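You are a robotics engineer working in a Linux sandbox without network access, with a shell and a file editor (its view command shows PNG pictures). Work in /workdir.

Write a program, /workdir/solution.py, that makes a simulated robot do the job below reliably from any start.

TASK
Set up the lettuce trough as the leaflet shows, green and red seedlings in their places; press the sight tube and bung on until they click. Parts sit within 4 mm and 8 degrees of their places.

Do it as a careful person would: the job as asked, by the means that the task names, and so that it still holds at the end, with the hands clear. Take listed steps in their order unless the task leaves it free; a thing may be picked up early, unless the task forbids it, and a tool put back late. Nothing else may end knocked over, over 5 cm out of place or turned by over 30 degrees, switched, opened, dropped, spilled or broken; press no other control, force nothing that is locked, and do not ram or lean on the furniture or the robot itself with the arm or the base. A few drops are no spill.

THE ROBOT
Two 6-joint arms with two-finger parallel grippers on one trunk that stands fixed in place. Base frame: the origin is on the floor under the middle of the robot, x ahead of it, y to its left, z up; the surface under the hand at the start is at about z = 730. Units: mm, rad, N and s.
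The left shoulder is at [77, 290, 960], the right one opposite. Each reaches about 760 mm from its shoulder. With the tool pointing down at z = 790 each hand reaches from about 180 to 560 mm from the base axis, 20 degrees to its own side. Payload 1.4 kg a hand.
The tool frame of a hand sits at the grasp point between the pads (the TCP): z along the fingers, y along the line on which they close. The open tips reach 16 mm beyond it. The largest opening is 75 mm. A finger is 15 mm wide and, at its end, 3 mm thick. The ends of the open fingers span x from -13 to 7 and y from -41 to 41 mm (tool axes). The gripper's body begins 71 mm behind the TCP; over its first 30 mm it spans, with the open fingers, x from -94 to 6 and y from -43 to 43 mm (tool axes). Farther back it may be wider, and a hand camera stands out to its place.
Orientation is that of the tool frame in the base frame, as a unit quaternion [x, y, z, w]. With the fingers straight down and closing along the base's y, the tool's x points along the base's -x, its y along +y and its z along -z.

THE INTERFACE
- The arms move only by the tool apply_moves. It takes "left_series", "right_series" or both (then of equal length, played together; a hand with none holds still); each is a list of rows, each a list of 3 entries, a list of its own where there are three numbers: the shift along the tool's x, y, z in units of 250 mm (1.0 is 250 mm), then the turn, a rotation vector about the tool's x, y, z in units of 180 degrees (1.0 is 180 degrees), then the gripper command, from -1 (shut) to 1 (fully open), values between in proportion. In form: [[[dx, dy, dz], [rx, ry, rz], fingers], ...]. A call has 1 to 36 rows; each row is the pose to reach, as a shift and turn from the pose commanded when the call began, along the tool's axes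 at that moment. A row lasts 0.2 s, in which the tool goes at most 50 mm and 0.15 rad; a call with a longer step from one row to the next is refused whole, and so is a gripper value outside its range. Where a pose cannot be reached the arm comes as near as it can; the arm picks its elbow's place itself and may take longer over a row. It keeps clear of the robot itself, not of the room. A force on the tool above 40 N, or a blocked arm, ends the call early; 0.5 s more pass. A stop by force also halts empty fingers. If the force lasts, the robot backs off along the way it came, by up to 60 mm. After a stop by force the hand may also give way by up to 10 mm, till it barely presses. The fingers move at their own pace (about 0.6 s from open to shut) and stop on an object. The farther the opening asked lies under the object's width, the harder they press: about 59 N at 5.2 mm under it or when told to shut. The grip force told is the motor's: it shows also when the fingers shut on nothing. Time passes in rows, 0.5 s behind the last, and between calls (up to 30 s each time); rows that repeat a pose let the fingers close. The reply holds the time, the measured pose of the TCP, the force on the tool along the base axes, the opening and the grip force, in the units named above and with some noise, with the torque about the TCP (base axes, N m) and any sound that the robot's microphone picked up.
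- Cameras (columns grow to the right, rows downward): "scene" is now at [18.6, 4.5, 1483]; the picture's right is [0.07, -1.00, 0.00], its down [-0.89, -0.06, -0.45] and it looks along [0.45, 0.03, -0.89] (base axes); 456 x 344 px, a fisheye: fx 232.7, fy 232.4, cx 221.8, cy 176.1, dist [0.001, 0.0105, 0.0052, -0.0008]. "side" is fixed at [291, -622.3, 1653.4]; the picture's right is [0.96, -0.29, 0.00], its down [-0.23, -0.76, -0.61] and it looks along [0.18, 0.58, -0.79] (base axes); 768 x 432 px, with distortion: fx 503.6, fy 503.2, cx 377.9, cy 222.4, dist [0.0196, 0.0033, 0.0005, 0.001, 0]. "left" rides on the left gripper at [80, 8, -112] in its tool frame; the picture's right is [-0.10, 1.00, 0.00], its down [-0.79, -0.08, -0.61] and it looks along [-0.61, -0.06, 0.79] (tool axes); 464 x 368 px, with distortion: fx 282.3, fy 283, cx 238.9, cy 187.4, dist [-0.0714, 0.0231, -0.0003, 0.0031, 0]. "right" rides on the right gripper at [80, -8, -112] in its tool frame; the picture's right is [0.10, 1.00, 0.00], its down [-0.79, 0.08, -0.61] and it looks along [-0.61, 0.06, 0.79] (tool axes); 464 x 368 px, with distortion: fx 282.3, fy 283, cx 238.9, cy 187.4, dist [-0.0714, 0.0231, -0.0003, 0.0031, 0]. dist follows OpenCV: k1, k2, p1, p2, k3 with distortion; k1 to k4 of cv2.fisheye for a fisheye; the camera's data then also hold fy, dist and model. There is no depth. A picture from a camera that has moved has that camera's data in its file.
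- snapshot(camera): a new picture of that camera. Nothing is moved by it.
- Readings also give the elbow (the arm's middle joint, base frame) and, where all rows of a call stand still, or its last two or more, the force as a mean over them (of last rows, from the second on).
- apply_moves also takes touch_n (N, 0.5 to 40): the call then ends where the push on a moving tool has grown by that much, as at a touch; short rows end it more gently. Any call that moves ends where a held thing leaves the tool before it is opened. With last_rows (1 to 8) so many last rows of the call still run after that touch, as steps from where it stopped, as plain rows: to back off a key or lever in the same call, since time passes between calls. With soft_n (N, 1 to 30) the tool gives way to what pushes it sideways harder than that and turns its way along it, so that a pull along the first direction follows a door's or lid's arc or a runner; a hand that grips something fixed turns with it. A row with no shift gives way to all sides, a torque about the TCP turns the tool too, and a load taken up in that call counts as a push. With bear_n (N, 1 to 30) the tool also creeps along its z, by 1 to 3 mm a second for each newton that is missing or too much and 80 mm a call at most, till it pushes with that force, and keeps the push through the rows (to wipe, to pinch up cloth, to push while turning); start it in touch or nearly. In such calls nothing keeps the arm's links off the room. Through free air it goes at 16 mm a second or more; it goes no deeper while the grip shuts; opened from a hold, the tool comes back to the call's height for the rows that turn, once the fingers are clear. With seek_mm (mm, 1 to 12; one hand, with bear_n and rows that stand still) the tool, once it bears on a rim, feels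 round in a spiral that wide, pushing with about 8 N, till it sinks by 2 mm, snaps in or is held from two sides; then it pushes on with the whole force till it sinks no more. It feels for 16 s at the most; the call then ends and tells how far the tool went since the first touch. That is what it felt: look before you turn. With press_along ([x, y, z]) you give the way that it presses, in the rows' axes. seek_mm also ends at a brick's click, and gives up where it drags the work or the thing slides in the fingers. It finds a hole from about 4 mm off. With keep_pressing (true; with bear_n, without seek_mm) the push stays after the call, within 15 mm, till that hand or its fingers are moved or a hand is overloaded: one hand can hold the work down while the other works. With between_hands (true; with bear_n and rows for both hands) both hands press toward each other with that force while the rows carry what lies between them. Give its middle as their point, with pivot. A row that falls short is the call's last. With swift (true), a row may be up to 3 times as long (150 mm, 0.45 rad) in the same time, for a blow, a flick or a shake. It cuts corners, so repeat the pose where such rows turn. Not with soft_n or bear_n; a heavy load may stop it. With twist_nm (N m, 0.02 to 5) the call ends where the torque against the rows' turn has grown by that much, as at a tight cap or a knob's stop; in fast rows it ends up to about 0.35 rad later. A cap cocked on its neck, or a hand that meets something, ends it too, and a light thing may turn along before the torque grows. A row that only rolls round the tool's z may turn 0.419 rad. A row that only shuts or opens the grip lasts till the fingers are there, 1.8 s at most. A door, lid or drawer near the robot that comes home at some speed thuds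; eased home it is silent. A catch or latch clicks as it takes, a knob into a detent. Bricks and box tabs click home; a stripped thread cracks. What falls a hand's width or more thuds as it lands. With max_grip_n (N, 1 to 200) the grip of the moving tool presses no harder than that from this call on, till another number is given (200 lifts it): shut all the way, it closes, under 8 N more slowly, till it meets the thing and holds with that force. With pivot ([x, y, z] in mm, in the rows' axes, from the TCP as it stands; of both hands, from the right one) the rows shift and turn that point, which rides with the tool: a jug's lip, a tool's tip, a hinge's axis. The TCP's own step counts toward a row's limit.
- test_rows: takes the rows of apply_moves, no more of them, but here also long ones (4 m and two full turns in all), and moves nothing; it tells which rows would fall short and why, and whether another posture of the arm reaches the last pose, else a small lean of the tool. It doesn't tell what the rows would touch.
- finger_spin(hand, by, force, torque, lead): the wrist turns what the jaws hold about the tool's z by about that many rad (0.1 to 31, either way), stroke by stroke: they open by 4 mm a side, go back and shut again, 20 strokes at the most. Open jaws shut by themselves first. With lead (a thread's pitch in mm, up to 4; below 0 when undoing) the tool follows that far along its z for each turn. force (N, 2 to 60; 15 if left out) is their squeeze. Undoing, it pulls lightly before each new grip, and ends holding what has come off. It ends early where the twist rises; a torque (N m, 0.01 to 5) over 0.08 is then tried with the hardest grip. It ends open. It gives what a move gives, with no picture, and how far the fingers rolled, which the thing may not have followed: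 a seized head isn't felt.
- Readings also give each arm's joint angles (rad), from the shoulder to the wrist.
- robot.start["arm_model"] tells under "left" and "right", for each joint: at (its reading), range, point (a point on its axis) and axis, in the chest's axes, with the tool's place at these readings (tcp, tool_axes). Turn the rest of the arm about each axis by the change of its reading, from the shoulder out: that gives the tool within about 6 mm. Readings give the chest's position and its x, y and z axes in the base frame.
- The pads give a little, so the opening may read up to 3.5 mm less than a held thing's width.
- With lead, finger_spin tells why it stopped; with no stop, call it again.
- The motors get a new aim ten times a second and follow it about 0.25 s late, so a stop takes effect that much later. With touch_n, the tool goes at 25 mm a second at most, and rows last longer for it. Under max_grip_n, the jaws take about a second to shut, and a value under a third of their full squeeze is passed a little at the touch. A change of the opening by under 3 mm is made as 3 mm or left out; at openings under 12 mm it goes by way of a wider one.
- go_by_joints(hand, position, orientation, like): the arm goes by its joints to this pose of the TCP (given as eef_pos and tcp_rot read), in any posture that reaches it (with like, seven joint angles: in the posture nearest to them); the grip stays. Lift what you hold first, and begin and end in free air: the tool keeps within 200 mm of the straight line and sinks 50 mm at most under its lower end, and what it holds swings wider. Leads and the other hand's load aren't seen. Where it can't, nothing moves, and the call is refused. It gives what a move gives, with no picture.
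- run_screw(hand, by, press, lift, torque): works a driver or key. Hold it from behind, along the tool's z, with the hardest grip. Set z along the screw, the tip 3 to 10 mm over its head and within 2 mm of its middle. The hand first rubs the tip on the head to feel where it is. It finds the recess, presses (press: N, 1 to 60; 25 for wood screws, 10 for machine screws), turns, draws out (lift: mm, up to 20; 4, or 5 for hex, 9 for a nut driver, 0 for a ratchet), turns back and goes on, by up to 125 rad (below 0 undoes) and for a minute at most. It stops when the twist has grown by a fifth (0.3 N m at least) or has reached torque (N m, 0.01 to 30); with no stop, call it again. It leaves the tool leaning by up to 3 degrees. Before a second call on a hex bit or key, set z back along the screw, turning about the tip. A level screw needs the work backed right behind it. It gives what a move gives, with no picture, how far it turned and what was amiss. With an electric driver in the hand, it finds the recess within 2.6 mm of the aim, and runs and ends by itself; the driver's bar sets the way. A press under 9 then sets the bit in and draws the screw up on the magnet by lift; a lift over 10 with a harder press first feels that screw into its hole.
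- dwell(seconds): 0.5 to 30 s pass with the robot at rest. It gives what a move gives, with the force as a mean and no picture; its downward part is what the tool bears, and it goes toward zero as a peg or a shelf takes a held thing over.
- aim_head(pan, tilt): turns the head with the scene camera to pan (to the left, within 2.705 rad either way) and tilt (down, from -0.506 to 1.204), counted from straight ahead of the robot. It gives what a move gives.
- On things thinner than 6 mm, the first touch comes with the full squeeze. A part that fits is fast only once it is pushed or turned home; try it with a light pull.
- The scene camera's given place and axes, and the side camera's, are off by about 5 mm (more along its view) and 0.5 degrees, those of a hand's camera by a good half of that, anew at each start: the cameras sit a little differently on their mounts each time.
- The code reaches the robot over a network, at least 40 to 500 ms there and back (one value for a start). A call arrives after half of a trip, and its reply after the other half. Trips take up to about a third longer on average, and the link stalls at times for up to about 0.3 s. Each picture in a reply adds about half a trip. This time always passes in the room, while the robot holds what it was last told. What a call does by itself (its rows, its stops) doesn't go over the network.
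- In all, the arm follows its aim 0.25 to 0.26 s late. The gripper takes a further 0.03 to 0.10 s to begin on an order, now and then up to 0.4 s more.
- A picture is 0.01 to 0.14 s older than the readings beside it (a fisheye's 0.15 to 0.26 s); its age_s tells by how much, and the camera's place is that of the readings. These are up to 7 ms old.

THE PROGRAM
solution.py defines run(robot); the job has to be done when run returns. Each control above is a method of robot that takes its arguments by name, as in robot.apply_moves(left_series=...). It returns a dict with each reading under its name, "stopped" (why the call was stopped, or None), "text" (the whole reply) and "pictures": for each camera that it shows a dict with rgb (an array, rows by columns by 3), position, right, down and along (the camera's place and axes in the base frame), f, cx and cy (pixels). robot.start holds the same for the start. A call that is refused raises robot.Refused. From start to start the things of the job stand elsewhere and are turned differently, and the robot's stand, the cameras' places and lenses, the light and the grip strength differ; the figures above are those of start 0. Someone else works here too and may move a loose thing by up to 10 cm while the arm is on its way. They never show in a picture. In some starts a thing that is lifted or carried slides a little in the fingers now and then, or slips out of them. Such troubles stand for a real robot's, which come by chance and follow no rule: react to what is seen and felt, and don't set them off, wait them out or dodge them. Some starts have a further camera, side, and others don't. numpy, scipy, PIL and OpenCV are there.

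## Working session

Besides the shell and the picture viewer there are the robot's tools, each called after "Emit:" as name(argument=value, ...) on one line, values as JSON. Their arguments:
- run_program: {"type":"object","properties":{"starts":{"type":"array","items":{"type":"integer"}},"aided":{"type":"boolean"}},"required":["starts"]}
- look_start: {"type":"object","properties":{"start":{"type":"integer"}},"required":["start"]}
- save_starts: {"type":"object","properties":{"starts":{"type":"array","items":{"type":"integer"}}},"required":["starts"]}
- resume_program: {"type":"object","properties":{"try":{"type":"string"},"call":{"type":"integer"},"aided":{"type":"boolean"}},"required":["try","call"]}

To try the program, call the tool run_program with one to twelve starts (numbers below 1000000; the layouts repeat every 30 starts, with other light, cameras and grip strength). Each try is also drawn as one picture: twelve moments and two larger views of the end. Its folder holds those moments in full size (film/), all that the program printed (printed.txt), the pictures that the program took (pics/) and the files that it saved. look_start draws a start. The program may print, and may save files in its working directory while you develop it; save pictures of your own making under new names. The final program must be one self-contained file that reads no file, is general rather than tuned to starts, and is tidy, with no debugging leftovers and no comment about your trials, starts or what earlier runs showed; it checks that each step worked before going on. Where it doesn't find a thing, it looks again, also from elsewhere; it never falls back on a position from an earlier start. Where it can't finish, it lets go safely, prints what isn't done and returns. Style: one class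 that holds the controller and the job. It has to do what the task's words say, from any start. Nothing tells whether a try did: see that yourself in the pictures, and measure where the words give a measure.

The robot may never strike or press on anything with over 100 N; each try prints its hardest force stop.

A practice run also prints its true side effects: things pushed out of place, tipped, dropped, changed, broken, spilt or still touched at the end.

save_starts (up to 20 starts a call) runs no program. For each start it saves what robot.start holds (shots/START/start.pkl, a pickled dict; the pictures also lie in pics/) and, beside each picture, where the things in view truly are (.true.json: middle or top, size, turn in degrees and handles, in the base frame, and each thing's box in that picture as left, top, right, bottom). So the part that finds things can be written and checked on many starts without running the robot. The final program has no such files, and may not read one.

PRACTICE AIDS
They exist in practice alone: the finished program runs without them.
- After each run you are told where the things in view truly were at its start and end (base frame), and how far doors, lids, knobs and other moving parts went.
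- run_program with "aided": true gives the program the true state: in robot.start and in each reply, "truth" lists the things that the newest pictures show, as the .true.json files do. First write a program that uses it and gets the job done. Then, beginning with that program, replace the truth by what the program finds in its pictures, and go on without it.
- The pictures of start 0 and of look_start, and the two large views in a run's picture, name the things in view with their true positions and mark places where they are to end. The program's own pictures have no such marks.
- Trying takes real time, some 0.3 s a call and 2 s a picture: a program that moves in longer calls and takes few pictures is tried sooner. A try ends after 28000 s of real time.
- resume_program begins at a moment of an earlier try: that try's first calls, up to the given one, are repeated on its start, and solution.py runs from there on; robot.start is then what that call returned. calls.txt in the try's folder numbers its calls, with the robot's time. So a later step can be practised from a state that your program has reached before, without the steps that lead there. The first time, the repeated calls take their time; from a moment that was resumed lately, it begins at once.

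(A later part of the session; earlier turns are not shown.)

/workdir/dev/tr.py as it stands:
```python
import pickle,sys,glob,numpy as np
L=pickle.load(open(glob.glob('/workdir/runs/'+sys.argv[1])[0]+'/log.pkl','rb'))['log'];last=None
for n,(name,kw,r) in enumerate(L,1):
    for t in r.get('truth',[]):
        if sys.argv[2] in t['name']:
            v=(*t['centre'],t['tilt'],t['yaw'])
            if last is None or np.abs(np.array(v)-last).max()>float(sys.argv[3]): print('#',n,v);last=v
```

Emit:
run_program(starts=[46,47,48,49,50,51,52,53], aided=true)

```text
start 46: the program ran to its end; ended at 786 s after 339 calls; force stops 0; side effects: none; picture: runs/057_start46/film.png
truly, at the start (base frame, mm): lettuce trough middle [488.0, 30.0, 773.0], turned -90.0 degrees; level float middle [645.0, -205.0, 783.0], turned -90.0 degrees; trough lid middle [662.0, 30.0, 755.0], turned -90.0 degrees; net cup middle [465.0, 265.0, 761.0], turned -90.0 degrees; green lettuce seedling middle [465.0, -280.0, 777.0], turned -90.0 degrees; net cup middle [465.0, 340.0, 761.0], turned -90.0 degrees; red lettuce seedling middle [465.0, -205.0, 777.0], turned -40.0 degrees; net cup middle [465.0, 415.0, 761.0], turned -90.0 degrees; green lettuce seedling middle [545.0, -280.0, 777.0], turned 10.0 degrees; net cup middle [545.0, 265.0, 761.0], turned -90.0 degrees; red lettuce seedling middle [465.0, -355.0, 777.0], turned 60.0 degrees; net cup middle [545.0, 340.0, 761.0], turned -90.0 degrees; green lettuce seedling middle [545.0, -355.0, 777.0], turned 110.0 degrees; net cup middle [545.0, 415.0, 761.0], turned -90.0 degrees; red lettuce seedling middle [545.0, -205.0, 777.0], turned 160.0 degrees; sight tube middle [645.0, -280.0, 762.0], turned -90.0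 degrees
truly, at the end (base frame, mm): lettuce trough middle [482.0, 31.0, 773.0], turned -90.0 degrees; level float middle [514.0, -87.0, 787.0], turned -99.0 degrees; trough lid middle [481.0, 32.0, 816.0], turned -90.0 degrees; net cup middle [525.0, -17.0, 798.0], turned -143.0 degrees; green lettuce seedling middle [525.0, 61.0, 818.0], turned -56.0 degrees; net cup middle [524.0, 62.0, 798.0], turned -149.0 degrees; red lettuce seedling middle [524.0, 140.0, 818.0], turned -10.0 degrees; net cup middle [437.0, -15.0, 798.0], turned -146.0 degrees; green lettuce seedling middle [437.0, 142.0, 818.0], turned 57.0 degrees; net cup middle [525.0, 141.0, 798.0], turned -117.0 degrees; red lettuce seedling middle [437.0, 64.0, 818.0], turned 110.0 degrees; net cup middle [437.0, 63.0, 798.0], turned -126.0 degrees; green lettuce seedling middle [439.0, -15.0, 818.0], turned 152.0 degrees; net cup middle [436.0, 140.0, 798.0], turned -126.0 degrees; red lettuce seedling middle [526.0, -16.0, 818.0], turned -180.0 degrees; sight tube middle [512.0, -86.0, 834.0], turned -138.0 degrees
SUM lid 1.4/0 float1 3.2/0 cup6 1.0/0 red3 2.0/0 green3 2.2/0 tube1 1.0/0
 real 1009 sim 786 calls 339

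start 47: the program ran to its end; ended at 735 s after 354 calls; force stops 0; side effects: none; picture: runs/057_start47/film.png
truly, at the start (base frame, mm): lettuce trough middle [488.0, 30.0, 773.0], turned -90.0 degrees; level float middle [645.0, -205.0, 783.0], turned -90.0 degrees; trough lid middle [662.0, 30.0, 755.0], turned -90.0 degrees; net cup middle [465.0, 265.0, 761.0], turned -90.0 degrees; green lettuce seedling middle [465.0, -280.0, 777.0], turned -90.0 degrees; net cup middle [465.0, 340.0, 761.0], turned -90.0 degrees; red lettuce seedling middle [465.0, -205.0, 777.0], turned -40.0 degrees; net cup middle [465.0, 415.0, 761.0], turned -90.0 degrees; green lettuce seedling middle [545.0, -280.0, 777.0], turned 10.0 degrees; net cup middle [545.0, 265.0, 761.0], turned -90.0 degrees; red lettuce seedling middle [465.0, -355.0, 777.0], turned 60.0 degrees; net cup middle [545.0, 340.0, 761.0], turned -90.0 degrees; green lettuce seedling middle [545.0, -355.0, 777.0], turned 110.0 degrees; net cup middle [545.0, 415.0, 761.0], turned -90.0 degrees; red lettuce seedling middle [545.0, -205.0, 777.0], turned 160.0 degrees; sight tube middle [645.0, -280.0, 762.0], turned -90.0 degrees
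truly, at the end (base frame, mm): lettuce trough middle [488.0, 30.0, 773.0], turned -90.0 degrees; level float middle [519.0, -88.0, 787.0], turned -76.0 degrees; trough lid middle [488.0, 29.0, 816.0], turned -90.0 degrees; net cup middle [533.0, -20.0, 798.0], turned -131.0 degrees; green lettuce seedling middle [533.0, 59.0, 818.0], turned -57.0 degrees; net cup middle [533.0, 60.0, 798.0], turned -135.0 degrees; red lettuce seedling middle [532.0, 137.0, 818.0], turned -10.0 degrees; net cup middle [444.0, -18.0, 798.0], turned -145.0 degrees; green lettuce seedling middle [445.0, 137.0, 818.0], turned 55.0 degrees; net cup middle [532.0, 138.0, 798.0], turned -117.0 degrees; red lettuce seedling middle [445.0, 60.0, 818.0], turned 110.0 degrees; net cup middle [444.0, 58.0, 798.0], turned -138.0 degrees; green lettuce seedling middle [444.0, -18.0, 818.0], turned 152.0 degrees; net cup middle [444.0, 137.0, 798.0], turned -124.0 degrees; red lettuce seedling middle [534.0, -20.0, 818.0], turned 178.0 degrees; sight tube middle [517.0, -89.0, 834.0], turned -176.0 degrees
SUM lid 1.0/0 float1 1.4/0 cup6 1.4/0 red3 2.2/0 green3 1.0/0 tube1 1.0/0
 real 904 sim 734 calls 354

start 48: the program ran to its end; ended at 677 s after 332 calls; force stops 0; side effects: none; picture: runs/057_start48/film.png
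truly, at the start (base frame, mm): lettuce trough middle [488.0, 30.0, 773.0], turned -90.0 degrees; level float middle [645.0, -205.0, 783.0], turned -90.0 degrees; trough lid middle [662.0, 30.0, 755.0], turned -90.0 degrees; net cup middle [465.0, 265.0, 761.0], turned -90.0 degrees; green lettuce seedling middle [465.0, -280.0, 777.0], turned -90.0 degrees; net cup middle [465.0, 340.0, 761.0], turned -90.0 degrees; red lettuce seedling middle [465.0, -205.0, 777.0], turned -40.0 degrees; net cup middle [465.0, 415.0, 761.0], turned -90.0 degrees; green lettuce seedling middle [545.0, -280.0, 777.0], turned 10.0 degrees; net cup middle [545.0, 265.0, 761.0], turned -90.0 degrees; red lettuce seedling middle [465.0, -355.0, 777.0], turned 60.0 degrees; net cup middle [545.0, 340.0, 761.0], turned -90.0 degrees; green lettuce seedling middle [545.0, -355.0, 777.0], turned 110.0 degrees; net cup middle [545.0, 415.0, 761.0], turned -90.0 degrees; red lettuce seedling middle [545.0, -205.0, 777.0], turned 160.0 degrees; sight tube middle [645.0, -280.0, 762.0], turned -90.0 degrees
truly, at the end (base frame, mm): lettuce trough middle [488.0, 30.0, 773.0], turned -90.0 degrees; level float middle [518.0, -88.0, 787.0], turned -76.0 degrees; trough lid middle [487.0, 30.0, 816.0], turned -90.0 degrees; net cup middle [533.0, -18.0, 798.0], turned -130.0 degrees; green lettuce seedling middle [534.0, 58.0, 818.0], turned -58.0 degrees; net cup middle [533.0, 59.0, 798.0], turned -132.0 degrees; red lettuce seedling middle [530.0, 137.0, 818.0], turned -11.0 degrees; net cup middle [444.0, -18.0, 798.0], turned -144.0 degrees; green lettuce seedling middle [444.0, 140.0, 818.0], turned 55.0 degrees; net cup middle [532.0, 137.0, 798.0], turned -140.0 degrees; red lettuce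 seedling middle [445.0, 61.0, 818.0], turned 117.0 degrees; net cup middle [443.0, 60.0, 798.0], turned -138.0 degrees; green lettuce seedling middle [444.0, -16.0, 818.0], turned 148.0 degrees; net cup middle [443.0, 139.0, 798.0], turned -125.0 degrees; red lettuce seedling middle [533.0, -17.0, 818.0], turned 179.0 degrees; sight tube middle [517.0, -88.0, 834.0], turned -71.0 degrees
SUM lid 1.0/0 float1 1.0/0 cup6 2.2/0 red3 2.2/0 green3 3.6/0 tube1 0.0/0
 real 854 sim 677 calls 332

start 49: the program ran to its end; ended at 742 s after 342 calls; force stops 0; side effects: none; picture: runs/057_start49/film.png
truly, at the start (base frame, mm): lettuce trough middle [482.0, 42.0, 773.0], turned -90.0 degrees; level float middle [639.0, -193.0, 783.0], turned -90.0 degrees; trough lid middle [656.0, 42.0, 755.0], turned -90.0 degrees; net cup middle [458.0, 276.0, 761.0], turned -90.0 degrees; green lettuce seedling middle [460.0, -269.0, 777.0], turned -90.0 degrees; net cup middle [458.0, 351.0, 761.0], turned -90.0 degrees; red lettuce seedling middle [459.0, -194.0, 777.0], turned -40.0 degrees; net cup middle [458.0, 426.0, 761.0], turned -90.0 degrees; green lettuce seedling middle [540.0, -268.0, 777.0], turned 10.0 degrees; net cup middle [538.0, 277.0, 761.0], turned -90.0 degrees; red lettuce seedling middle [460.0, -344.0, 777.0], turned 60.0 degrees; net cup middle [538.0, 352.0, 761.0], turned -90.0 degrees; green lettuce seedling middle [540.0, -343.0, 777.0], turned 110.0 degrees; net cup middle [538.0, 427.0, 761.0], turned -90.0 degrees; red lettuce seedling middle [539.0, -193.0, 777.0], turned 160.0 degrees; sight tube middle [640.0, -268.0, 762.0], turned -90.0 degrees
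truly, at the end (base frame, mm): lettuce trough middle [479.0, 42.0, 773.0], turned -90.0 degrees; level float middle [510.0, -76.0, 787.0], turned -75.0 degrees; trough lid middle [478.0, 43.0, 816.0], turned -90.0 degrees; net cup middle [523.0, -5.0, 798.0], turned -141.0 degrees; green lettuce seedling middle [522.0, 73.0, 818.0], turned -56.0 degrees; net cup middle [523.0, 73.0, 798.0], turned -147.0 degrees; red lettuce seedling middle [522.0, 150.0, 818.0], turned -11.0 degrees; net cup middle [435.0, -4.0, 798.0], turned -145.0 degrees; green lettuce seedling middle [435.0, 151.0, 818.0], turned 56.0 degrees; net cup middle [522.0, 152.0, 798.0], turned -140.0 degrees; red lettuce seedling middle [523.0, -4.0, 818.0], turned 98.0 degrees; net cup middle [435.0, 73.0, 798.0], turned -162.0 degrees; green lettuce seedling middle [435.0, -3.0, 818.0], turned 151.0 degrees; net cup middle [433.0, 151.0, 798.0], turned -124.0 degrees; red lettuce seedling middle [435.0, 73.0, 818.0], turned -169.0 degrees; sight tube middle [509.0, -75.0, 834.0], turned -48.0 degrees
SUM lid 1.4/0 float1 2.2/0 cup6 1.4/0 red3 1.4/0 green3 2.2/0 tube1 1.0/0
 real 918 sim 741 calls 342

start 50: the program ran to its end; ended at 658 s after 307 calls; force stops 0; side effects: none; picture: runs/057_start50/film.png
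truly, at the start (base frame, mm): lettuce trough middle [488.0, 30.0, 773.0], turned -90.0 degrees; level float middle [645.0, -205.0, 783.0], turned -90.0 degrees; trough lid middle [662.0, 30.0, 755.0], turned -90.0 degrees; net cup middle [465.0, 265.0, 761.0], turned -90.0 degrees; green lettuce seedling middle [465.0, -280.0, 777.0], turned -90.0 degrees; net cup middle [465.0, 340.0, 761.0], turned -90.0 degrees; red lettuce seedling middle [465.0, -205.0, 777.0], turned -40.0 degrees; net cup middle [465.0, 415.0, 761.0], turned -90.0 degrees; green lettuce seedling middle [545.0, -280.0, 777.0], turned 10.0 degrees; net cup middle [545.0, 265.0, 761.0], turned -90.0 degrees; red lettuce seedling middle [465.0, -355.0, 777.0], turned 60.0 degrees; net cup middle [545.0, 340.0, 761.0], turned -90.0 degrees; green lettuce seedling middle [545.0, -355.0, 777.0], turned 110.0 degrees; net cup middle [545.0, 415.0, 761.0], turned -90.0 degrees; red lettuce seedling middle [545.0, -205.0, 777.0], turned 160.0 degrees; sight tube middle [645.0, -280.0, 762.0], turned -90.0 degrees
truly, at the end (base frame, mm): lettuce trough middle [486.0, 30.0, 773.0], turned -90.0 degrees; level float middle [489.0, -88.0, 778.0], turned -82.0 degrees; trough lid middle [485.0, 30.0, 816.0], turned -90.0 degrees; net cup middle [529.0, -16.0, 798.0], turned -131.0 degrees; green lettuce seedling middle [530.0, 61.0, 818.0], turned -56.0 degrees; net cup middle [529.0, 62.0, 798.0], turned -146.0 degrees; red lettuce seedling middle [529.0, 138.0, 818.0], turned -11.0 degrees; net cup middle [441.0, -17.0, 798.0], turned -146.0 degrees; green lettuce seedling middle [442.0, 139.0, 818.0], turned 56.0 degrees; net cup middle [527.0, 139.0, 798.0], turned -118.0 degrees; red lettuce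 seedling middle [442.0, 61.0, 818.0], turned 111.0 degrees; net cup middle [440.0, 61.0, 798.0], turned -138.0 degrees; green lettuce seedling middle [443.0, -17.0, 818.0], turned 153.0 degrees; net cup middle [440.0, 138.0, 798.0], turned -129.0 degrees; red lettuce seedling middle [530.0, -16.0, 818.0], turned 180.0 degrees; sight tube middle [516.0, -87.0, 834.0], turned -70.0 degrees
SUM lid 1.0/0 float1 27.5/57 cup6 2.2/0 red3 2.2/0 green3 2.2/0 tube1 1.4/0
 real 871 sim 657 calls 307

start 51: the program ran to its end; ended at 661 s after 338 calls; force stops 0; side effects: none; picture: runs/057_start51/film.png
truly, at the start (base frame, mm): lettuce trough middle [474.0, 43.0, 773.0], turned -91.0 degrees; level float middle [627.0, -194.0, 783.0], turned -91.0 degrees; trough lid middle [648.0, 40.0, 755.0], turned -91.0 degrees; net cup middle [456.0, 279.0, 761.0], turned -91.0 degrees; green lettuce seedling middle [446.0, -266.0, 777.0], turned -91.0 degrees; net cup middle [457.0, 354.0, 761.0], turned -91.0 degrees; red lettuce seedling middle [447.0, -191.0, 777.0], turned -41.0 degrees; net cup middle [459.0, 429.0, 761.0], turned -91.0 degrees; green lettuce seedling middle [526.0, -268.0, 777.0], turned 9.0 degrees; net cup middle [536.0, 277.0, 761.0], turned -91.0 degrees; red lettuce seedling middle [444.0, -341.0, 777.0], turned 59.0 degrees; net cup middle [537.0, 352.0, 761.0], turned -91.0 degrees; green lettuce seedling middle [524.0, -343.0, 777.0], turned 109.0 degrees; net cup middle [539.0, 427.0, 761.0], turned -91.0 degrees; red lettuce seedling middle [527.0, -193.0, 777.0], turned 159.0 degrees; sight tube middle [626.0, -269.0, 762.0], turned -91.0 degrees
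truly, at the end (base frame, mm): lettuce trough middle [475.0, 43.0, 773.0], turned -91.0 degrees; level float middle [501.0, -76.0, 787.0], turned -76.0 degrees; trough lid middle [475.0, 43.0, 816.0], turned -91.0 degrees; net cup middle [519.0, -6.0, 798.0], turned -146.0 degrees; green lettuce seedling middle [521.0, 69.0, 818.0], turned -59.0 degrees; net cup middle [519.0, 70.0, 798.0], turned -150.0 degrees; red lettuce seedling middle [522.0, 148.0, 818.0], turned -13.0 degrees; net cup middle [429.0, -5.0, 798.0], turned -147.0 degrees; green lettuce seedling middle [434.0, 153.0, 818.0], turned 55.0 degrees; net cup middle [521.0, 149.0, 798.0], turned -142.0 degrees; red lettuce seedling middle [519.0, -6.0, 818.0], turned 97.0 degrees; net cup middle [432.0, 75.0, 798.0], turned -152.0 degrees; green lettuce seedling middle [430.0, -4.0, 818.0], turned 152.0 degrees; net cup middle [433.0, 152.0, 798.0], turned -127.0 degrees; red lettuce seedling middle [432.0, 76.0, 818.0], turned -170.0 degrees; sight tube middle [503.0, -76.0, 834.0], turned -78.0 degrees
SUM lid 0.0/0 float1 2.0/0 cup6 2.3/0 red3 2.5/0 green3 3.6/0 tube1 0.5/0
 real 847 sim 661 calls 338

start 52: the program ran to its end; ended at 791 s after 351 calls; force stops 0; side effects: none; picture: runs/057_start52/film.png
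truly, at the start (base frame, mm): lettuce trough middle [476.0, 34.0, 773.0], turned -89.0 degrees; level float middle [637.0, -198.0, 783.0], turned -89.0 degrees; trough lid middle [650.0, 38.0, 755.0], turned -89.0 degrees; net cup middle [448.0, 269.0, 761.0], turned -89.0 degrees; green lettuce seedling middle [459.0, -276.0, 777.0], turned -89.0 degrees; net cup middle [446.0, 344.0, 761.0], turned -89.0 degrees; red lettuce seedling middle [457.0, -201.0, 777.0], turned -39.0 degrees; net cup middle [445.0, 419.0, 761.0], turned -89.0 degrees; green lettuce seedling middle [539.0, -275.0, 777.0], turned 11.0 degrees; net cup middle [528.0, 270.0, 761.0], turned -89.0 degrees; red lettuce seedling middle [461.0, -351.0, 777.0], turned 61.0 degrees; net cup middle [526.0, 345.0, 761.0], turned -89.0 degrees; green lettuce seedling middle [541.0, -350.0, 777.0], turned 111.0 degrees; net cup middle [525.0, 420.0, 761.0], turned -89.0 degrees; red lettuce seedling middle [537.0, -200.0, 777.0], turned 161.0 degrees; sight tube middle [639.0, -273.0, 762.0], turned -89.0 degrees
truly, at the end (base frame, mm): lettuce trough middle [472.0, 34.0, 773.0], turned -89.0 degrees; level float middle [505.0, -82.0, 787.0], turned -74.0 degrees; trough lid middle [471.0, 35.0, 816.0], turned -89.0 degrees; net cup middle [517.0, -12.0, 798.0], turned -141.0 degrees; green lettuce seedling middle [515.0, 65.0, 818.0], turned -56.0 degrees; net cup middle [513.0, 66.0, 798.0], turned -134.0 degrees; red lettuce seedling middle [513.0, 142.0, 818.0], turned -9.0 degrees; net cup middle [428.0, -14.0, 798.0], turned -145.0 degrees; green lettuce seedling middle [427.0, 143.0, 818.0], turned 57.0 degrees; net cup middle [513.0, 144.0, 798.0], turned -68.0 degrees; red lettuce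 seedling middle [429.0, 63.0, 818.0], turned 111.0 degrees; net cup middle [428.0, 63.0, 798.0], turned -139.0 degrees; green lettuce seedling middle [429.0, -14.0, 818.0], turned 153.0 degrees; net cup middle [426.0, 142.0, 798.0], turned -124.0 degrees; red lettuce seedling middle [519.0, -11.0, 818.0], turned -179.0 degrees; sight tube middle [504.0, -82.0, 834.0], turned 42.0 degrees
SUM lid 1.4/0 float1 2.0/0 cup6 2.0/0 red3 3.4/0 green3 2.0/0 tube1 1.1/0
 real 971 sim 790 calls 351

start 53: the program ran to its end; ended at 856 s after 414 calls; force stops 0; side effects: none; picture: runs/057_start53/film.png
truly, at the start (base frame, mm): lettuce trough middle [488.0, 30.0, 773.0], turned -90.0 degrees; level float middle [645.0, -205.0, 783.0], turned -90.0 degrees; trough lid middle [662.0, 30.0, 755.0], turned -90.0 degrees; net cup middle [465.0, 265.0, 761.0], turned -90.0 degrees; green lettuce seedling middle [465.0, -280.0, 777.0], turned -90.0 degrees; net cup middle [465.0, 340.0, 761.0], turned -90.0 degrees; red lettuce seedling middle [465.0, -205.0, 777.0], turned -40.0 degrees; net cup middle [465.0, 415.0, 761.0], turned -90.0 degrees; green lettuce seedling middle [545.0, -280.0, 777.0], turned 10.0 degrees; net cup middle [545.0, 265.0, 761.0], turned -90.0 degrees; red lettuce seedling middle [465.0, -355.0, 777.0], turned 60.0 degrees; net cup middle [545.0, 340.0, 761.0], turned -90.0 degrees; green lettuce seedling middle [545.0, -355.0, 777.0], turned 110.0 degrees; net cup middle [545.0, 415.0, 761.0], turned -90.0 degrees; red lettuce seedling middle [545.0, -205.0, 777.0], turned 160.0 degrees; sight tube middle [645.0, -280.0, 762.0], turned -90.0 degrees
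truly, at the end (base frame, mm): lettuce trough middle [488.0, 30.0, 773.0], turned -90.0 degrees; level float middle [517.0, -88.0, 787.0], turned -76.0 degrees; trough lid middle [487.0, 29.0, 816.0], turned -90.0 degrees; net cup middle [532.0, -20.0, 798.0], turned -141.0 degrees; green lettuce seedling middle [531.0, 60.0, 818.0], turned -56.0 degrees; net cup middle [532.0, 59.0, 798.0], turned -146.0 degrees; red lettuce seedling middle [530.0, 137.0, 818.0], turned -10.0 degrees; net cup middle [444.0, -18.0, 798.0], turned -145.0 degrees; green lettuce seedling middle [445.0, 139.0, 818.0], turned 56.0 degrees; net cup middle [530.0, 137.0, 798.0], turned -68.0 degrees; red lettuce seedling middle [444.0, 60.0, 818.0], turned 110.0 degrees; net cup middle [444.0, 60.0, 798.0], turned -138.0 degrees; green lettuce seedling middle [443.0, -18.0, 818.0], turned 151.0 degrees; net cup middle [444.0, 138.0, 798.0], turned -126.0 degrees; red lettuce seedling middle [533.0, -20.0, 818.0], turned -180.0 degrees; sight tube middle [518.0, -89.0, 834.0], turned 131.0 degrees
SUM lid 1.4/0 float1 1.0/0 cup6 1.4/0 red3 2.2/0 green3 2.8/0 tube1 1.0/0
 real 1107 sim 856 calls 414
```

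```bash
cd /workdir/dev; python3 tr.py 057_start50 float 3; ls ../runs/057_start50 | head -50; wc -l ../runs/057_start50/printed.txt
```

```text
# 1 (645.0, -205.0, 783.0, 0, -90.0)
# 26 (644.0, -207.0, 807.0, 1, -90.0)
# 28 (515.0, -90.0, 812.0, 0, -75.0)
# 30 (518.0, -88.0, 804.0, 1, -75.0)
# 32 (517.0, -88.0, 787.0, 0, -75.0)
# 48 (497.0, -88.0, 785.0, 35, -78.0)
# 54 (494.0, -88.0, 783.0, 42, -79.0)
# 57 (492.0, -88.0, 782.0, 46, -79.0)
# 264 (489.0, -87.0, 779.0, 56, -81.0)
calls.txt
film
film.png
log.pkl
ov
pics
printed.txt
s00_020.pkl
s01_036.pkl
s02_063.pkl
s03_078.pkl
s04_094.pkl
s05_108.pkl
s06_122.pkl
s07_136.pkl
s07_142.pkl
s08_156.pkl
s09_172.pkl
s10_187.pkl
s11_202.pkl
s12_217.pkl
s13_232.pkl
s14_247.pkl
s15_284.pkl
solution.py
trace.txt
2 ../runs/057_start50/printed.txt
```

```bash
cd /workdir/dev; cat src/50_job*
```

```text
    # ---- Finding, taking and placing

    def survey(self):
        """Looks with the head for the large things and for parts not yet seen; if need be, it is aimed elsewhere."""
        for arm in (self.left, self.right):
            self.park(arm)
        for pan, tilt in ((0, 0.95), (0.3, 0.8), (-0.3, 1.1)):
            self.note(self.robot.aim_head(pan=pan, tilt=tilt))
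            view = self.look(self.head)
            self.spot_large(view)
            if not (self.mat.lost or self.trough.lost or self.lid.lost):
                break
        for kind in SMALL_PARTS:
            if not self.has_seen(kind) and self.head.mat_tone is not None:
                self.adopt_parts(view, kind, self.guess_parts(view, kind), 0.5)

    def overlook(self, point, turn):
        """Looks down on a point with a hand's camera, as steeply as its arm allows and turned off the arm's line."""
        arm, other = self.arms_for(point - [0, 100, 0])
        yaw = self.bearing(arm, point) + turn
        point = np.clip(self.support(point)[1] + rot([0, 0, yaw]) @ [50, 0, 0], [330, -420, 0], [680, 420, np.inf])
        places = [self.viewpoint(arm, point, 330, slope, yaw) for slope in (1.25, 1.1, 0.95, 0.8)]
        self.park(other)
        arm.opening = WIDEST
        self.travel(arm, next((place for place in places if self.reaches(arm, place)), places[-1]))
        return self.look(arm.camera)

    def calibrate(self):
        """Shows each hand's camera many things at once, so that a moved thing isn't taken for an error of the arm."""
        for arm in (self.left, self.right):
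            self.spread[arm.joint_errors[0], arm.joint_errors[0]] += 0.02 ** 2
            for ahead, turn in ((0, -0.3), (70, 0.1)):
                self.overlook(carry(self.place(self.trough), [ahead, arm.sign * 190, 0]), arm.sign * turn)

    def search(self, everywhere):
        """Looks for what is newly lost: for parts where they were last seen and, if asked, all over the table."""
        if self.mat.lost or self.trough.lost or self.lid.lost:
            self.survey()
            if not self.trough.lost:
                self.calibrate()
        if everywhere:
            self.glance = -self.glance
        for kind in SMALL_PARTS:
            wanted = [thing for thing in self.all_of(kind) if thing.lost and not thing.sought]
            points = [self.place(thing)[:3, 3] + [ahead, 0, 0] for ahead in (10, 70) for thing in wanted if thing.seen]
            if everywhere or not self.has_seen(kind):
                points += [np.array([x, sign * y, 0]) for x, y in SEARCH_POINTS for sign in (-1, 1)]
            for number, point in enumerate(points):
                if self.trough.lost:
                    return
                if any(thing.lost for thing in wanted):
                    self.search_at(point, kind, self.glance * (-1) ** number)
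            for thing in wanted:
                thing.sought = not self.trough.lost

    def search_at(self, point, kind, glance):
        """Looks round a point with a hand's camera; what a picture suggests is checked from the other side."""
        view = self.overlook(point, glance)
        for turn in (-glance, glance):
            guesses = self.guess_parts(view, kind)
            if not guesses:
                return
            view = self.overlook(guesses[0][1][:3, 3], turn)
            if self.adopt_parts(view, kind, self.sweep(view, kind, guesses, 4, 1), 0.25):
                return

    def holds(self, arm, kind, place, tilt):
        """Places of the hand that hold a part standing at this place, the most natural first."""
        point = carry(place, [0, 0, PARTS[kind].bite])
        yaws = [heading(place)] if kind == "lid" else self.bearing(arm, point) + TURNS
        return [pose(point - hand_axes(yaw, tilt) @ FINGERTIP, hand_axes(yaw, tilt)) for yaw in yaws]

    def roomiest(self, arm, places, opening, obstacles, lift):
        """Of the places that the hand reaches, also lifted, the one with most room and a bent elbow: (merit, place)."""
        best, balls = (-100, None), hand_cloud(opening)
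        for rank, place in enumerate(places):
            merit = min(self.clearance(obstacles, balls, place), 14) - 0.6 * rank
            if merit > best[0]:
                joints = [self.joints_for(arm, raised(place, up), MID_POSTURE) for up in (0, lift)]
                if joints[0] is not None and joints[1] is not None:
                    merit -= 12 * max(EASY_ELBOW - joints[0][2], 0)
                    best = max(best, (merit, place), key=lambda pair: pair[0])
        return best

    def plan_hold(self, arm, thing, seat):
        """The place of the hand, in the part's frame, that suits both where it stands and its seat."""
        part, obstacles, best = PARTS[thing.kind], self.obstacles(thing), (-12, None)
        for tilt in np.radians(np.arange(20, 61, 3)):
            cost = 6 * tilt + 40 * max(tilt - 0.8, 0)
            merit, hold = self.roomiest(arm, self.holds(arm, thing.kind, self.place(thing), tilt),
                                        min(part.width + 24, WIDEST), obstacles, part.hover)
            if merit - cost > best[0]:
                merit = min(merit, self.roomiest(arm, self.holds(arm, thing.kind, seat, tilt),
                                                 part.width + 10, obstacles, 50)[0])
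                if merit - cost > best[0]:
                    best = merit - cost, inverse(self.place(thing)) @ hold
        return best[1]

    def offset(self, arm, goal):
        """How far the hand is from goal: ahead, sideways and up."""
        return rot([0, 0, -heading(goal)]) @ (self.place(arm)[:3, 3] - goal[:3, 3])

    def close_in(self, arm, thing, hold, cameras):
        """Brings the open fingers round a part, looking on the way. False if it isn't where it was thought to be."""
        part, planned = PARTS[thing.kind], self.place(thing)
        narrow, play = arm.opening - arm.span < 16, 2.5 if self.fallen(thing) else part.play
        self.travel(arm, raised(planned @ hold, part.hover))
        for ease in np.arange(0, 2, 0.2):
            for camera in cameras:
                self.look(camera, thing if ease == 0 else None)
            if thing.lost or apart(planned, self.place(thing))[0] > 15:
                return False
            goal = self.place(thing) @ hold
            ahead, aside, up = self.offset(arm, goal)
            if max(abs(ahead) - 3, abs(aside) - 3.5, abs(up) - play) < ease:
                return True
            if not narrow:
                self.settle(arm, goal)
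            elif up < 12 or up > 35 and abs(aside) < 1.2 + ease / 2:
                self.slide(arm, goal)
            else:
                self.settle(arm, raised(goal, part.hover))
        return False

    def grips(self, arm):
        return arm.squeeze > 1 and max(arm.span - 6, 2) < arm.width < arm.span + 4

    def grip(self, arm, part):
        """Closes the fingers on a part; on a soft one from just outside, by the shortest stroke that they make."""
        if part.grip:
            self.set_fingers(arm, 0, part.grip)
        else:
            self.set_fingers(arm, arm.span + 0.8)
            for _ in range(2):
                if not self.grips(arm):
                    self.set_fingers(arm, arm.width - 2.5)
        return self.grips(arm)

    def fetch(self, arm, thing, hold, span, cameras, colour=None):
        """Takes a part, span wide at that hold, and lifts it a little. False if it isn't in the hand after that."""
        opening = arm.opening = min(span + 24, WIDEST)
        arm.span = span
        if not self.close_in(arm, thing, hold, cameras) or self.unlike(thing, colour) > 0:
            return False
        if not self.grip(arm, PARTS[thing.kind]):
            self.set_fingers(arm, opening)
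            self.lose(thing)
            return False
        hand, place = self.place(arm), self.place(thing)
        aside = carry(inverse(hand) @ place @ hold, FINGERTIP)[1]
        place = pose(-aside * hand[:3, 1]) @ place
        self.assume(thing, arm, place, [1.2, 0.5, 1.2, 0.012, 0.03, 0.012], inverse(place) @ hand)
        arm.held, arm.hold, arm.origin = thing, hold, place
        self.slide(arm, raised(hand, 30), 8, np.zeros(3) if thing is self.lid else None)
        return self.still_held(arm, cameras)

    def still_held(self, arm, cameras):
        thing = arm.held
        for camera in cameras:
            self.look(camera)
        if self.grips(arm):
            return True
        self.assume(thing, self.table, self.place(thing), [0] * 6)
        self.lose(thing)
        arm.held = None
        return False

    def hand_for(self, arm, seat, yaw=None):
        """The place of the hand that puts what it holds on seat; a round part is turned so that the hand has that yaw.

        A part that has come to lean in the fingers is righted as far as the arm's reach allows.
        """
        hold = inverse(self.place(arm.held)) @ self.place(arm)
        turned = seat @ pose(axes=rot([0, 0, 0 if yaw is None else yaw - heading(seat @ hold)]))
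        places = [turned @ pose(axes=between(np.eye(4), arm.hold @ inverse(hold), share)[:3, :3]) @ hold
                  for share in (0, 0.25, 0.5, 0.75, 1)]
        return next((place for place in places if self.reaches(arm, place)), places[0])

    def choose_yaw(self, arm, place):
        yaws = self.bearing(arm, place[:3, 3]) + TURNS
        places = [self.hand_for(arm, place, yaw) for yaw in yaws]
        best = self.roomiest(arm, places, arm.width + 10, self.obstacles(), 40)[1]
        return heading(places[0] if best is None else best)

    def seat_place(self, seat, height=0.0):
        return self.place(seat.parent) @ pose(seat.spot + [0, 0, height])

    def misfit(self, thing, seat):
        """How far a part's foot is beside and above its seat, and how much it leans."""
        there = inverse(self.seat_place(seat)) @ self.place(thing)
        return np.hypot(*there[:2, 3]), there[2, 3], lean(there)

    def rub_in(self, arm, seat, yaw):
        """Spirals the held part in on its seat under a light push, so that it drops in where it fits."""
        height, path = self.misfit(arm.held, seat)[1] - 1, [arm.joints]
        for share in np.linspace(0, 1, 33):
            reach, angle = 5.5 * min(0.5 + 8 * share, 1.1 * (1 - share)), 8 * np.pi * share
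            place = self.seat_place(seat, height) @ pose([reach * np.cos(angle), reach * np.sin(angle), 0])
            path.append(self.within_reach(arm, self.hand_for(arm, place, yaw), path[-1]))
        self.follow(arm, path[1:], np.array([0, 0, -2.0]))

    def lower(self, arm, seat, yaw, cameras):
        """Lines the held part up and lowers it into its opening. False if it doesn't get in, or fell."""
        part, last, tries = PARTS[seat.kind], None, 0
        for _ in range(14):
            if not self.still_held(arm, cameras) or self.trough.lost:
                return False
            beside, above, _ = self.misfit(arm.held, seat)
            # A part that is let go above its seat is held so that the fingertips stay clear of the opening.
            bite = carry(inverse(self.place(arm.held)) @ self.place(arm), FINGERTIP)[2]
            release = part.release and part.release + part.bite - bite
            if beside < 5 and -5 < above - release < part.drop:
                return True
            inside = beside < 5 and above < part.entry - 3.5
            if last == "down" and not part.release and above < part.entry + 4:
                last = "rub"
                self.rub_in(arm, seat, yaw)
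            elif inside and (last, seat.kind) != ("rub", "lid") or last in (None, "over") and \
                    beside < part.tolerance + 0.3 * tries and above < part.entry + 16:
                last, tries = "down", 0
                self.slide(arm, self.hand_for(arm, self.seat_place(seat, release), yaw), 7, np.zeros(3))
            else:
                last, tries = "over", tries + 1
                self.settle(arm, self.hand_for(arm, self.seat_place(seat, part.entry + 7), yaw))
        return False

    def press_home(self, arm):
        """Pushes the held part straight down, harder and harder, till it clicks."""
        joints, force, self.snapped = arm.joints, 0, False
        tool, points, axes = forward(arm, joints)
        give = np.cross(axes, carry(tool, FINGERTIP) - points) @ [0, 0, -1] / STIFFNESS
        for forces in PRESSES:
            force = forces[-1] * self.send(arm, [forward(arm, joints + give * force)[0] for force in forces], np.inf)
            if self.snapped or not force:
                break
        if force:
            self.send(arm, [forward(arm, joints + give * force)[0] for force in np.linspace(force, 0, 6)[1:]])
        return self.snapped

    def let_go(self, arm, thing, parent, place, sigmas):
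        """Opens the fingers and lifts the hand clear; the part is then expected at this place, riding on parent."""
        part, arm.held, thing.lost = PARTS[thing.kind], None, False
        self.set_fingers(arm, min(arm.span + 13, WIDEST), part.grip or 200)
        self.assume(thing, parent, place, sigmas)
        self.slide(arm, raised(self.place(arm), part.height - part.bite + 18))
        arm.opening = min(arm.span + 30, WIDEST)

    def put_down(self, arm, place):
        """Sets the held part down on the table at this place."""
        thing, goal = arm.held, place @ arm.hold
        self.travel(arm, raised(goal, 30))
        if self.still_held(arm, [arm.camera]):
            self.settle(arm, raised(goal, 1))
            support = self.table if thing is self.lid else self.support(place[:3, 3])[0]
            self.let_go(arm, thing, support, place, [0] * 6)
            self.unsettle(thing)

    # ---- Standing up a part that has fallen over

    def shifts(self, arm, ways, start, targets, obstacles, margin):
        """Each hold, its span and a target by which the arm can move a lying part, with that margin to all else."""
        def fits(hand):
            return self.clearance(obstacles, balls, hand) > margin and \
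                all(self.reaches(arm, raised(hand, up), 0.12) for up in (0, 60))

        for along, span, turn in ways:
            balls, point = hand_cloud(min(span + 24, WIDEST)), carry(start, [0, 0, along])
            for tilt, yaw in product(SIDE_TILTS, heading(start) + turn + np.array([0, np.pi])):
                hand = pose(point - hand_axes(yaw, tilt) @ PAD, hand_axes(yaw, tilt))
                if fits(hand):
                    hold = inverse(start) @ hand
                    yield from ((hold, span, target) for target in targets if fits(target @ hold))

    def plan_righting(self, arm, thing):
        """A hold on a fallen part and a free place where it then stands, or else lies so that it can be stood up."""
        obstacles, start, ways = self.obstacles(thing), self.place(thing), LYING_HOLDS[thing.kind]
        spots = lattice((-230, -115, -75, -35, 5), arm.sign * np.array([220, 270, 320]), [0])
        spots = np.array([self.support(spot)[1] for spot in carry(self.place(self.mat), spots)])
        room = np.min([outside(piece, carry(into, spots + [0, 0, 20]))
                       for into, piece in self.obstacles(thing, self.mat)], axis=0)
        spots = spots[np.argsort(0.3 * abs(spots[:, 0] - 470) - np.minimum(room, 130))[:4]]
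        upright, lying = ([resting(thing.form, spot, self.bearing(arm, spot) + turn, pitch)
                           for spot in spots for turn in np.radians(np.arange(0, 360, 30))]
                          for pitch in (0, PARTS[thing.kind].lying))
        for margin in (12, 5):
            plan = next(self.shifts(arm, ways[:1], start, upright, obstacles, margin), None)
            if plan is None and any(self.shifts(arm, ways, start, [start], obstacles, margin)):
                handy = [place for place in lying if any(self.shifts(arm, ways[:1], place, upright, obstacles, margin))]
                plan = next(self.shifts(arm, ways, start, handy, obstacles, margin), None)
            if plan:
                return plan
        return None

    def stand_up(self, thing):
        """One attempt to stand a fallen part up, or to bring it nearer to that. False if there is no way."""
        arm, other = self.arms_for(self.place(thing)[:3, 3] - [0, 100, 0])
        plan = self.plan_righting(arm, thing)
        if plan:
            hold, span, target = plan
            self.park(other)
            if self.fetch(arm, thing, hold, span, [arm.camera]):
                self.put_down(arm, target)
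        return bool(plan)

    # ---- The job

    def unlike(self, thing, colour):
        """How much more a seedling's leaves have looked like another colour than this one."""
        return max(thing.votes.values()) - thing.votes[colour] if colour else 0

    def advance(self, seat):
        """Works on a seat with the handiest loose part, standing and near ones first. False if none can be taken."""
        loose = [thing for thing in self.all_of(seat.kind)
                 if not thing.lost and not thing.seated and self.unlike(thing, seat.colour) < 0.5]
        loose.sort(key=lambda thing: (self.unlike(thing, seat.colour), self.fallen(thing),
                                      self.misfit(thing, seat)[0] > 30, np.hypot(*self.place(thing)[:2, 3])))
        for thing in loose:
            try:
                if not (self.stand_up(thing) if self.fallen(thing) else self.install(seat, thing)):
                    continue
            except (RuntimeError, self.robot.Refused) as trouble:
                print(f"trouble with a {seat.kind}: {trouble}")
            self.put_back()
            seat.tries += 1
            if not seat.thing and seat.tries % 4 == 0:
                self.calibrate()
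            return True
        return False

    def put_back(self):
        """Returns what a hand still holds to where it was taken from."""
        for arm in (self.left, self.right):
            if arm.held:
                self.put_down(arm, arm.origin)

    def shows_seated(self, view, thing, seat):
        """Whether a picture shows the part in its seat. Of a planted seedling only the leaves show."""
        if seat.colour:
            return self.leaf_colours(view, thing).get(seat.colour, 0) > 0.22
        (count, match), (beside, above, tilt) = self.evidence(view.parts, thing), self.misfit(thing, seat)
        return count >= 8 and match > 0.5 and max(beside, abs(above)) < 5 and tilt < 0.13

    def sits_well(self, thing, seat, cameras):
        """Looks whether a part that was let go is in its seat; if that doesn't show, once more from above."""
        if seat.colour:
            thing.form = self.shapes["planted"]
        views = [self.look(camera) for camera in cameras]
        return any(self.shows_seated(view, thing, seat) for view in views) or not thing.lost and any(
            self.shows_seated(self.overlook(self.seat_place(seat)[:3, 3], turn), thing, seat) for turn in (0, 0.4))

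    def install(self, seat, thing):
        """One attempt to put a standing part in a seat. False if neither hand has a way to do it."""
        for arm in self.arms_for(self.place(thing)[:3, 3]):
            hold = self.plan_hold(arm, thing, self.seat_place(seat, PARTS[seat.kind].release))
            if hold is not None:
                self.transfer(seat, thing, arm, hold)
                return True
        return False

    def transfer(self, seat, thing, arm, hold):
        """Takes a part to its seat and checks it there; one that doesn't go in is kept in the hand."""
        part, other, cameras = PARTS[seat.kind], self.left if arm is self.right else self.right, [arm.camera]
        if thing is self.lid:
            other.opening, cameras = WIDEST, [other.camera, arm.camera]
            corner = carry(self.place(self.trough), [20, other.sign * 110, 70])
            self.travel(other, self.viewpoint(other, corner, 280, 0.6, -0.7 * other.sign))
        else:
            self.park(other)
        self.fetch(arm, thing, hold, part.width, cameras, seat.colour)
        for _ in range(3):
            if not arm.held or self.trough.lost:
                return
            yaw = None if thing is self.lid else self.choose_yaw(arm, self.seat_place(seat, part.release))
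            self.travel(arm, self.hand_for(arm, self.seat_place(seat, max(part.entry + 12, 30)), yaw))
            needs_click = seat.kind in ("bung", "tube")
            home = self.lower(arm, seat, yaw, cameras) and (not needs_click or self.press_home(arm))
            # A part that has slipped out right over its seat may well have dropped into it.
            if home or not arm.held and self.misfit(thing, seat)[0] < 12:
                sigmas = [1, 1, 1, 0.02, 0.02, 0]
                if thing is self.lid:
                    sigmas = [0.7, 0.7, 0.4, 0.003, 0.003, 0.004]
                    self.loosen(self.trough, [1.5, 1.5, 0, 0, 0, 0.008])
                self.let_go(arm, thing, seat.parent, self.seat_place(seat), sigmas)
                if self.sits_well(thing, seat, cameras) and (home or not needs_click):
                    seat.thing, thing.seated = thing, True
                elif seat.colour:
                    self.lose(thing)

    def work(self):
        """Fills the seats in the leaflet's order; within one step, a seat that nothing can be done for waits."""
        self.wake()
        self.search(True)
        for kind in PARTS:
            idle = 0
            while seats := [seat for seat in self.seats if seat.kind == kind and not seat.thing]:
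                self.search(False)
                if self.trough.lost or not any(self.advance(seat) for seat in seats if seat.tries < 12):
                    idle += 1
                    if idle > 2:
                        return
                    for thing in self.all_of(kind):
                        if not thing.seated:
                            self.lose(thing)
                    self.search(True)

    def clear_hands(self):
        for arm in (self.left, self.right):
            if arm.held:
                self.set_fingers(arm, WIDEST)
                arm.held = None
            self.park(arm)

    def run(self):
        for stage in (self.work, self.put_back, self.clear_hands):
            try:
                stage()
            except (RuntimeError, self.robot.Refused) as trouble:
                print("stopped:", trouble)
        missing = [f"{seat.colour} {seat.kind}" if seat.colour else seat.kind for seat in self.seats if not seat.thing]
        print("not done: " + ", ".join(missing) if missing else "the trough is set up")
```

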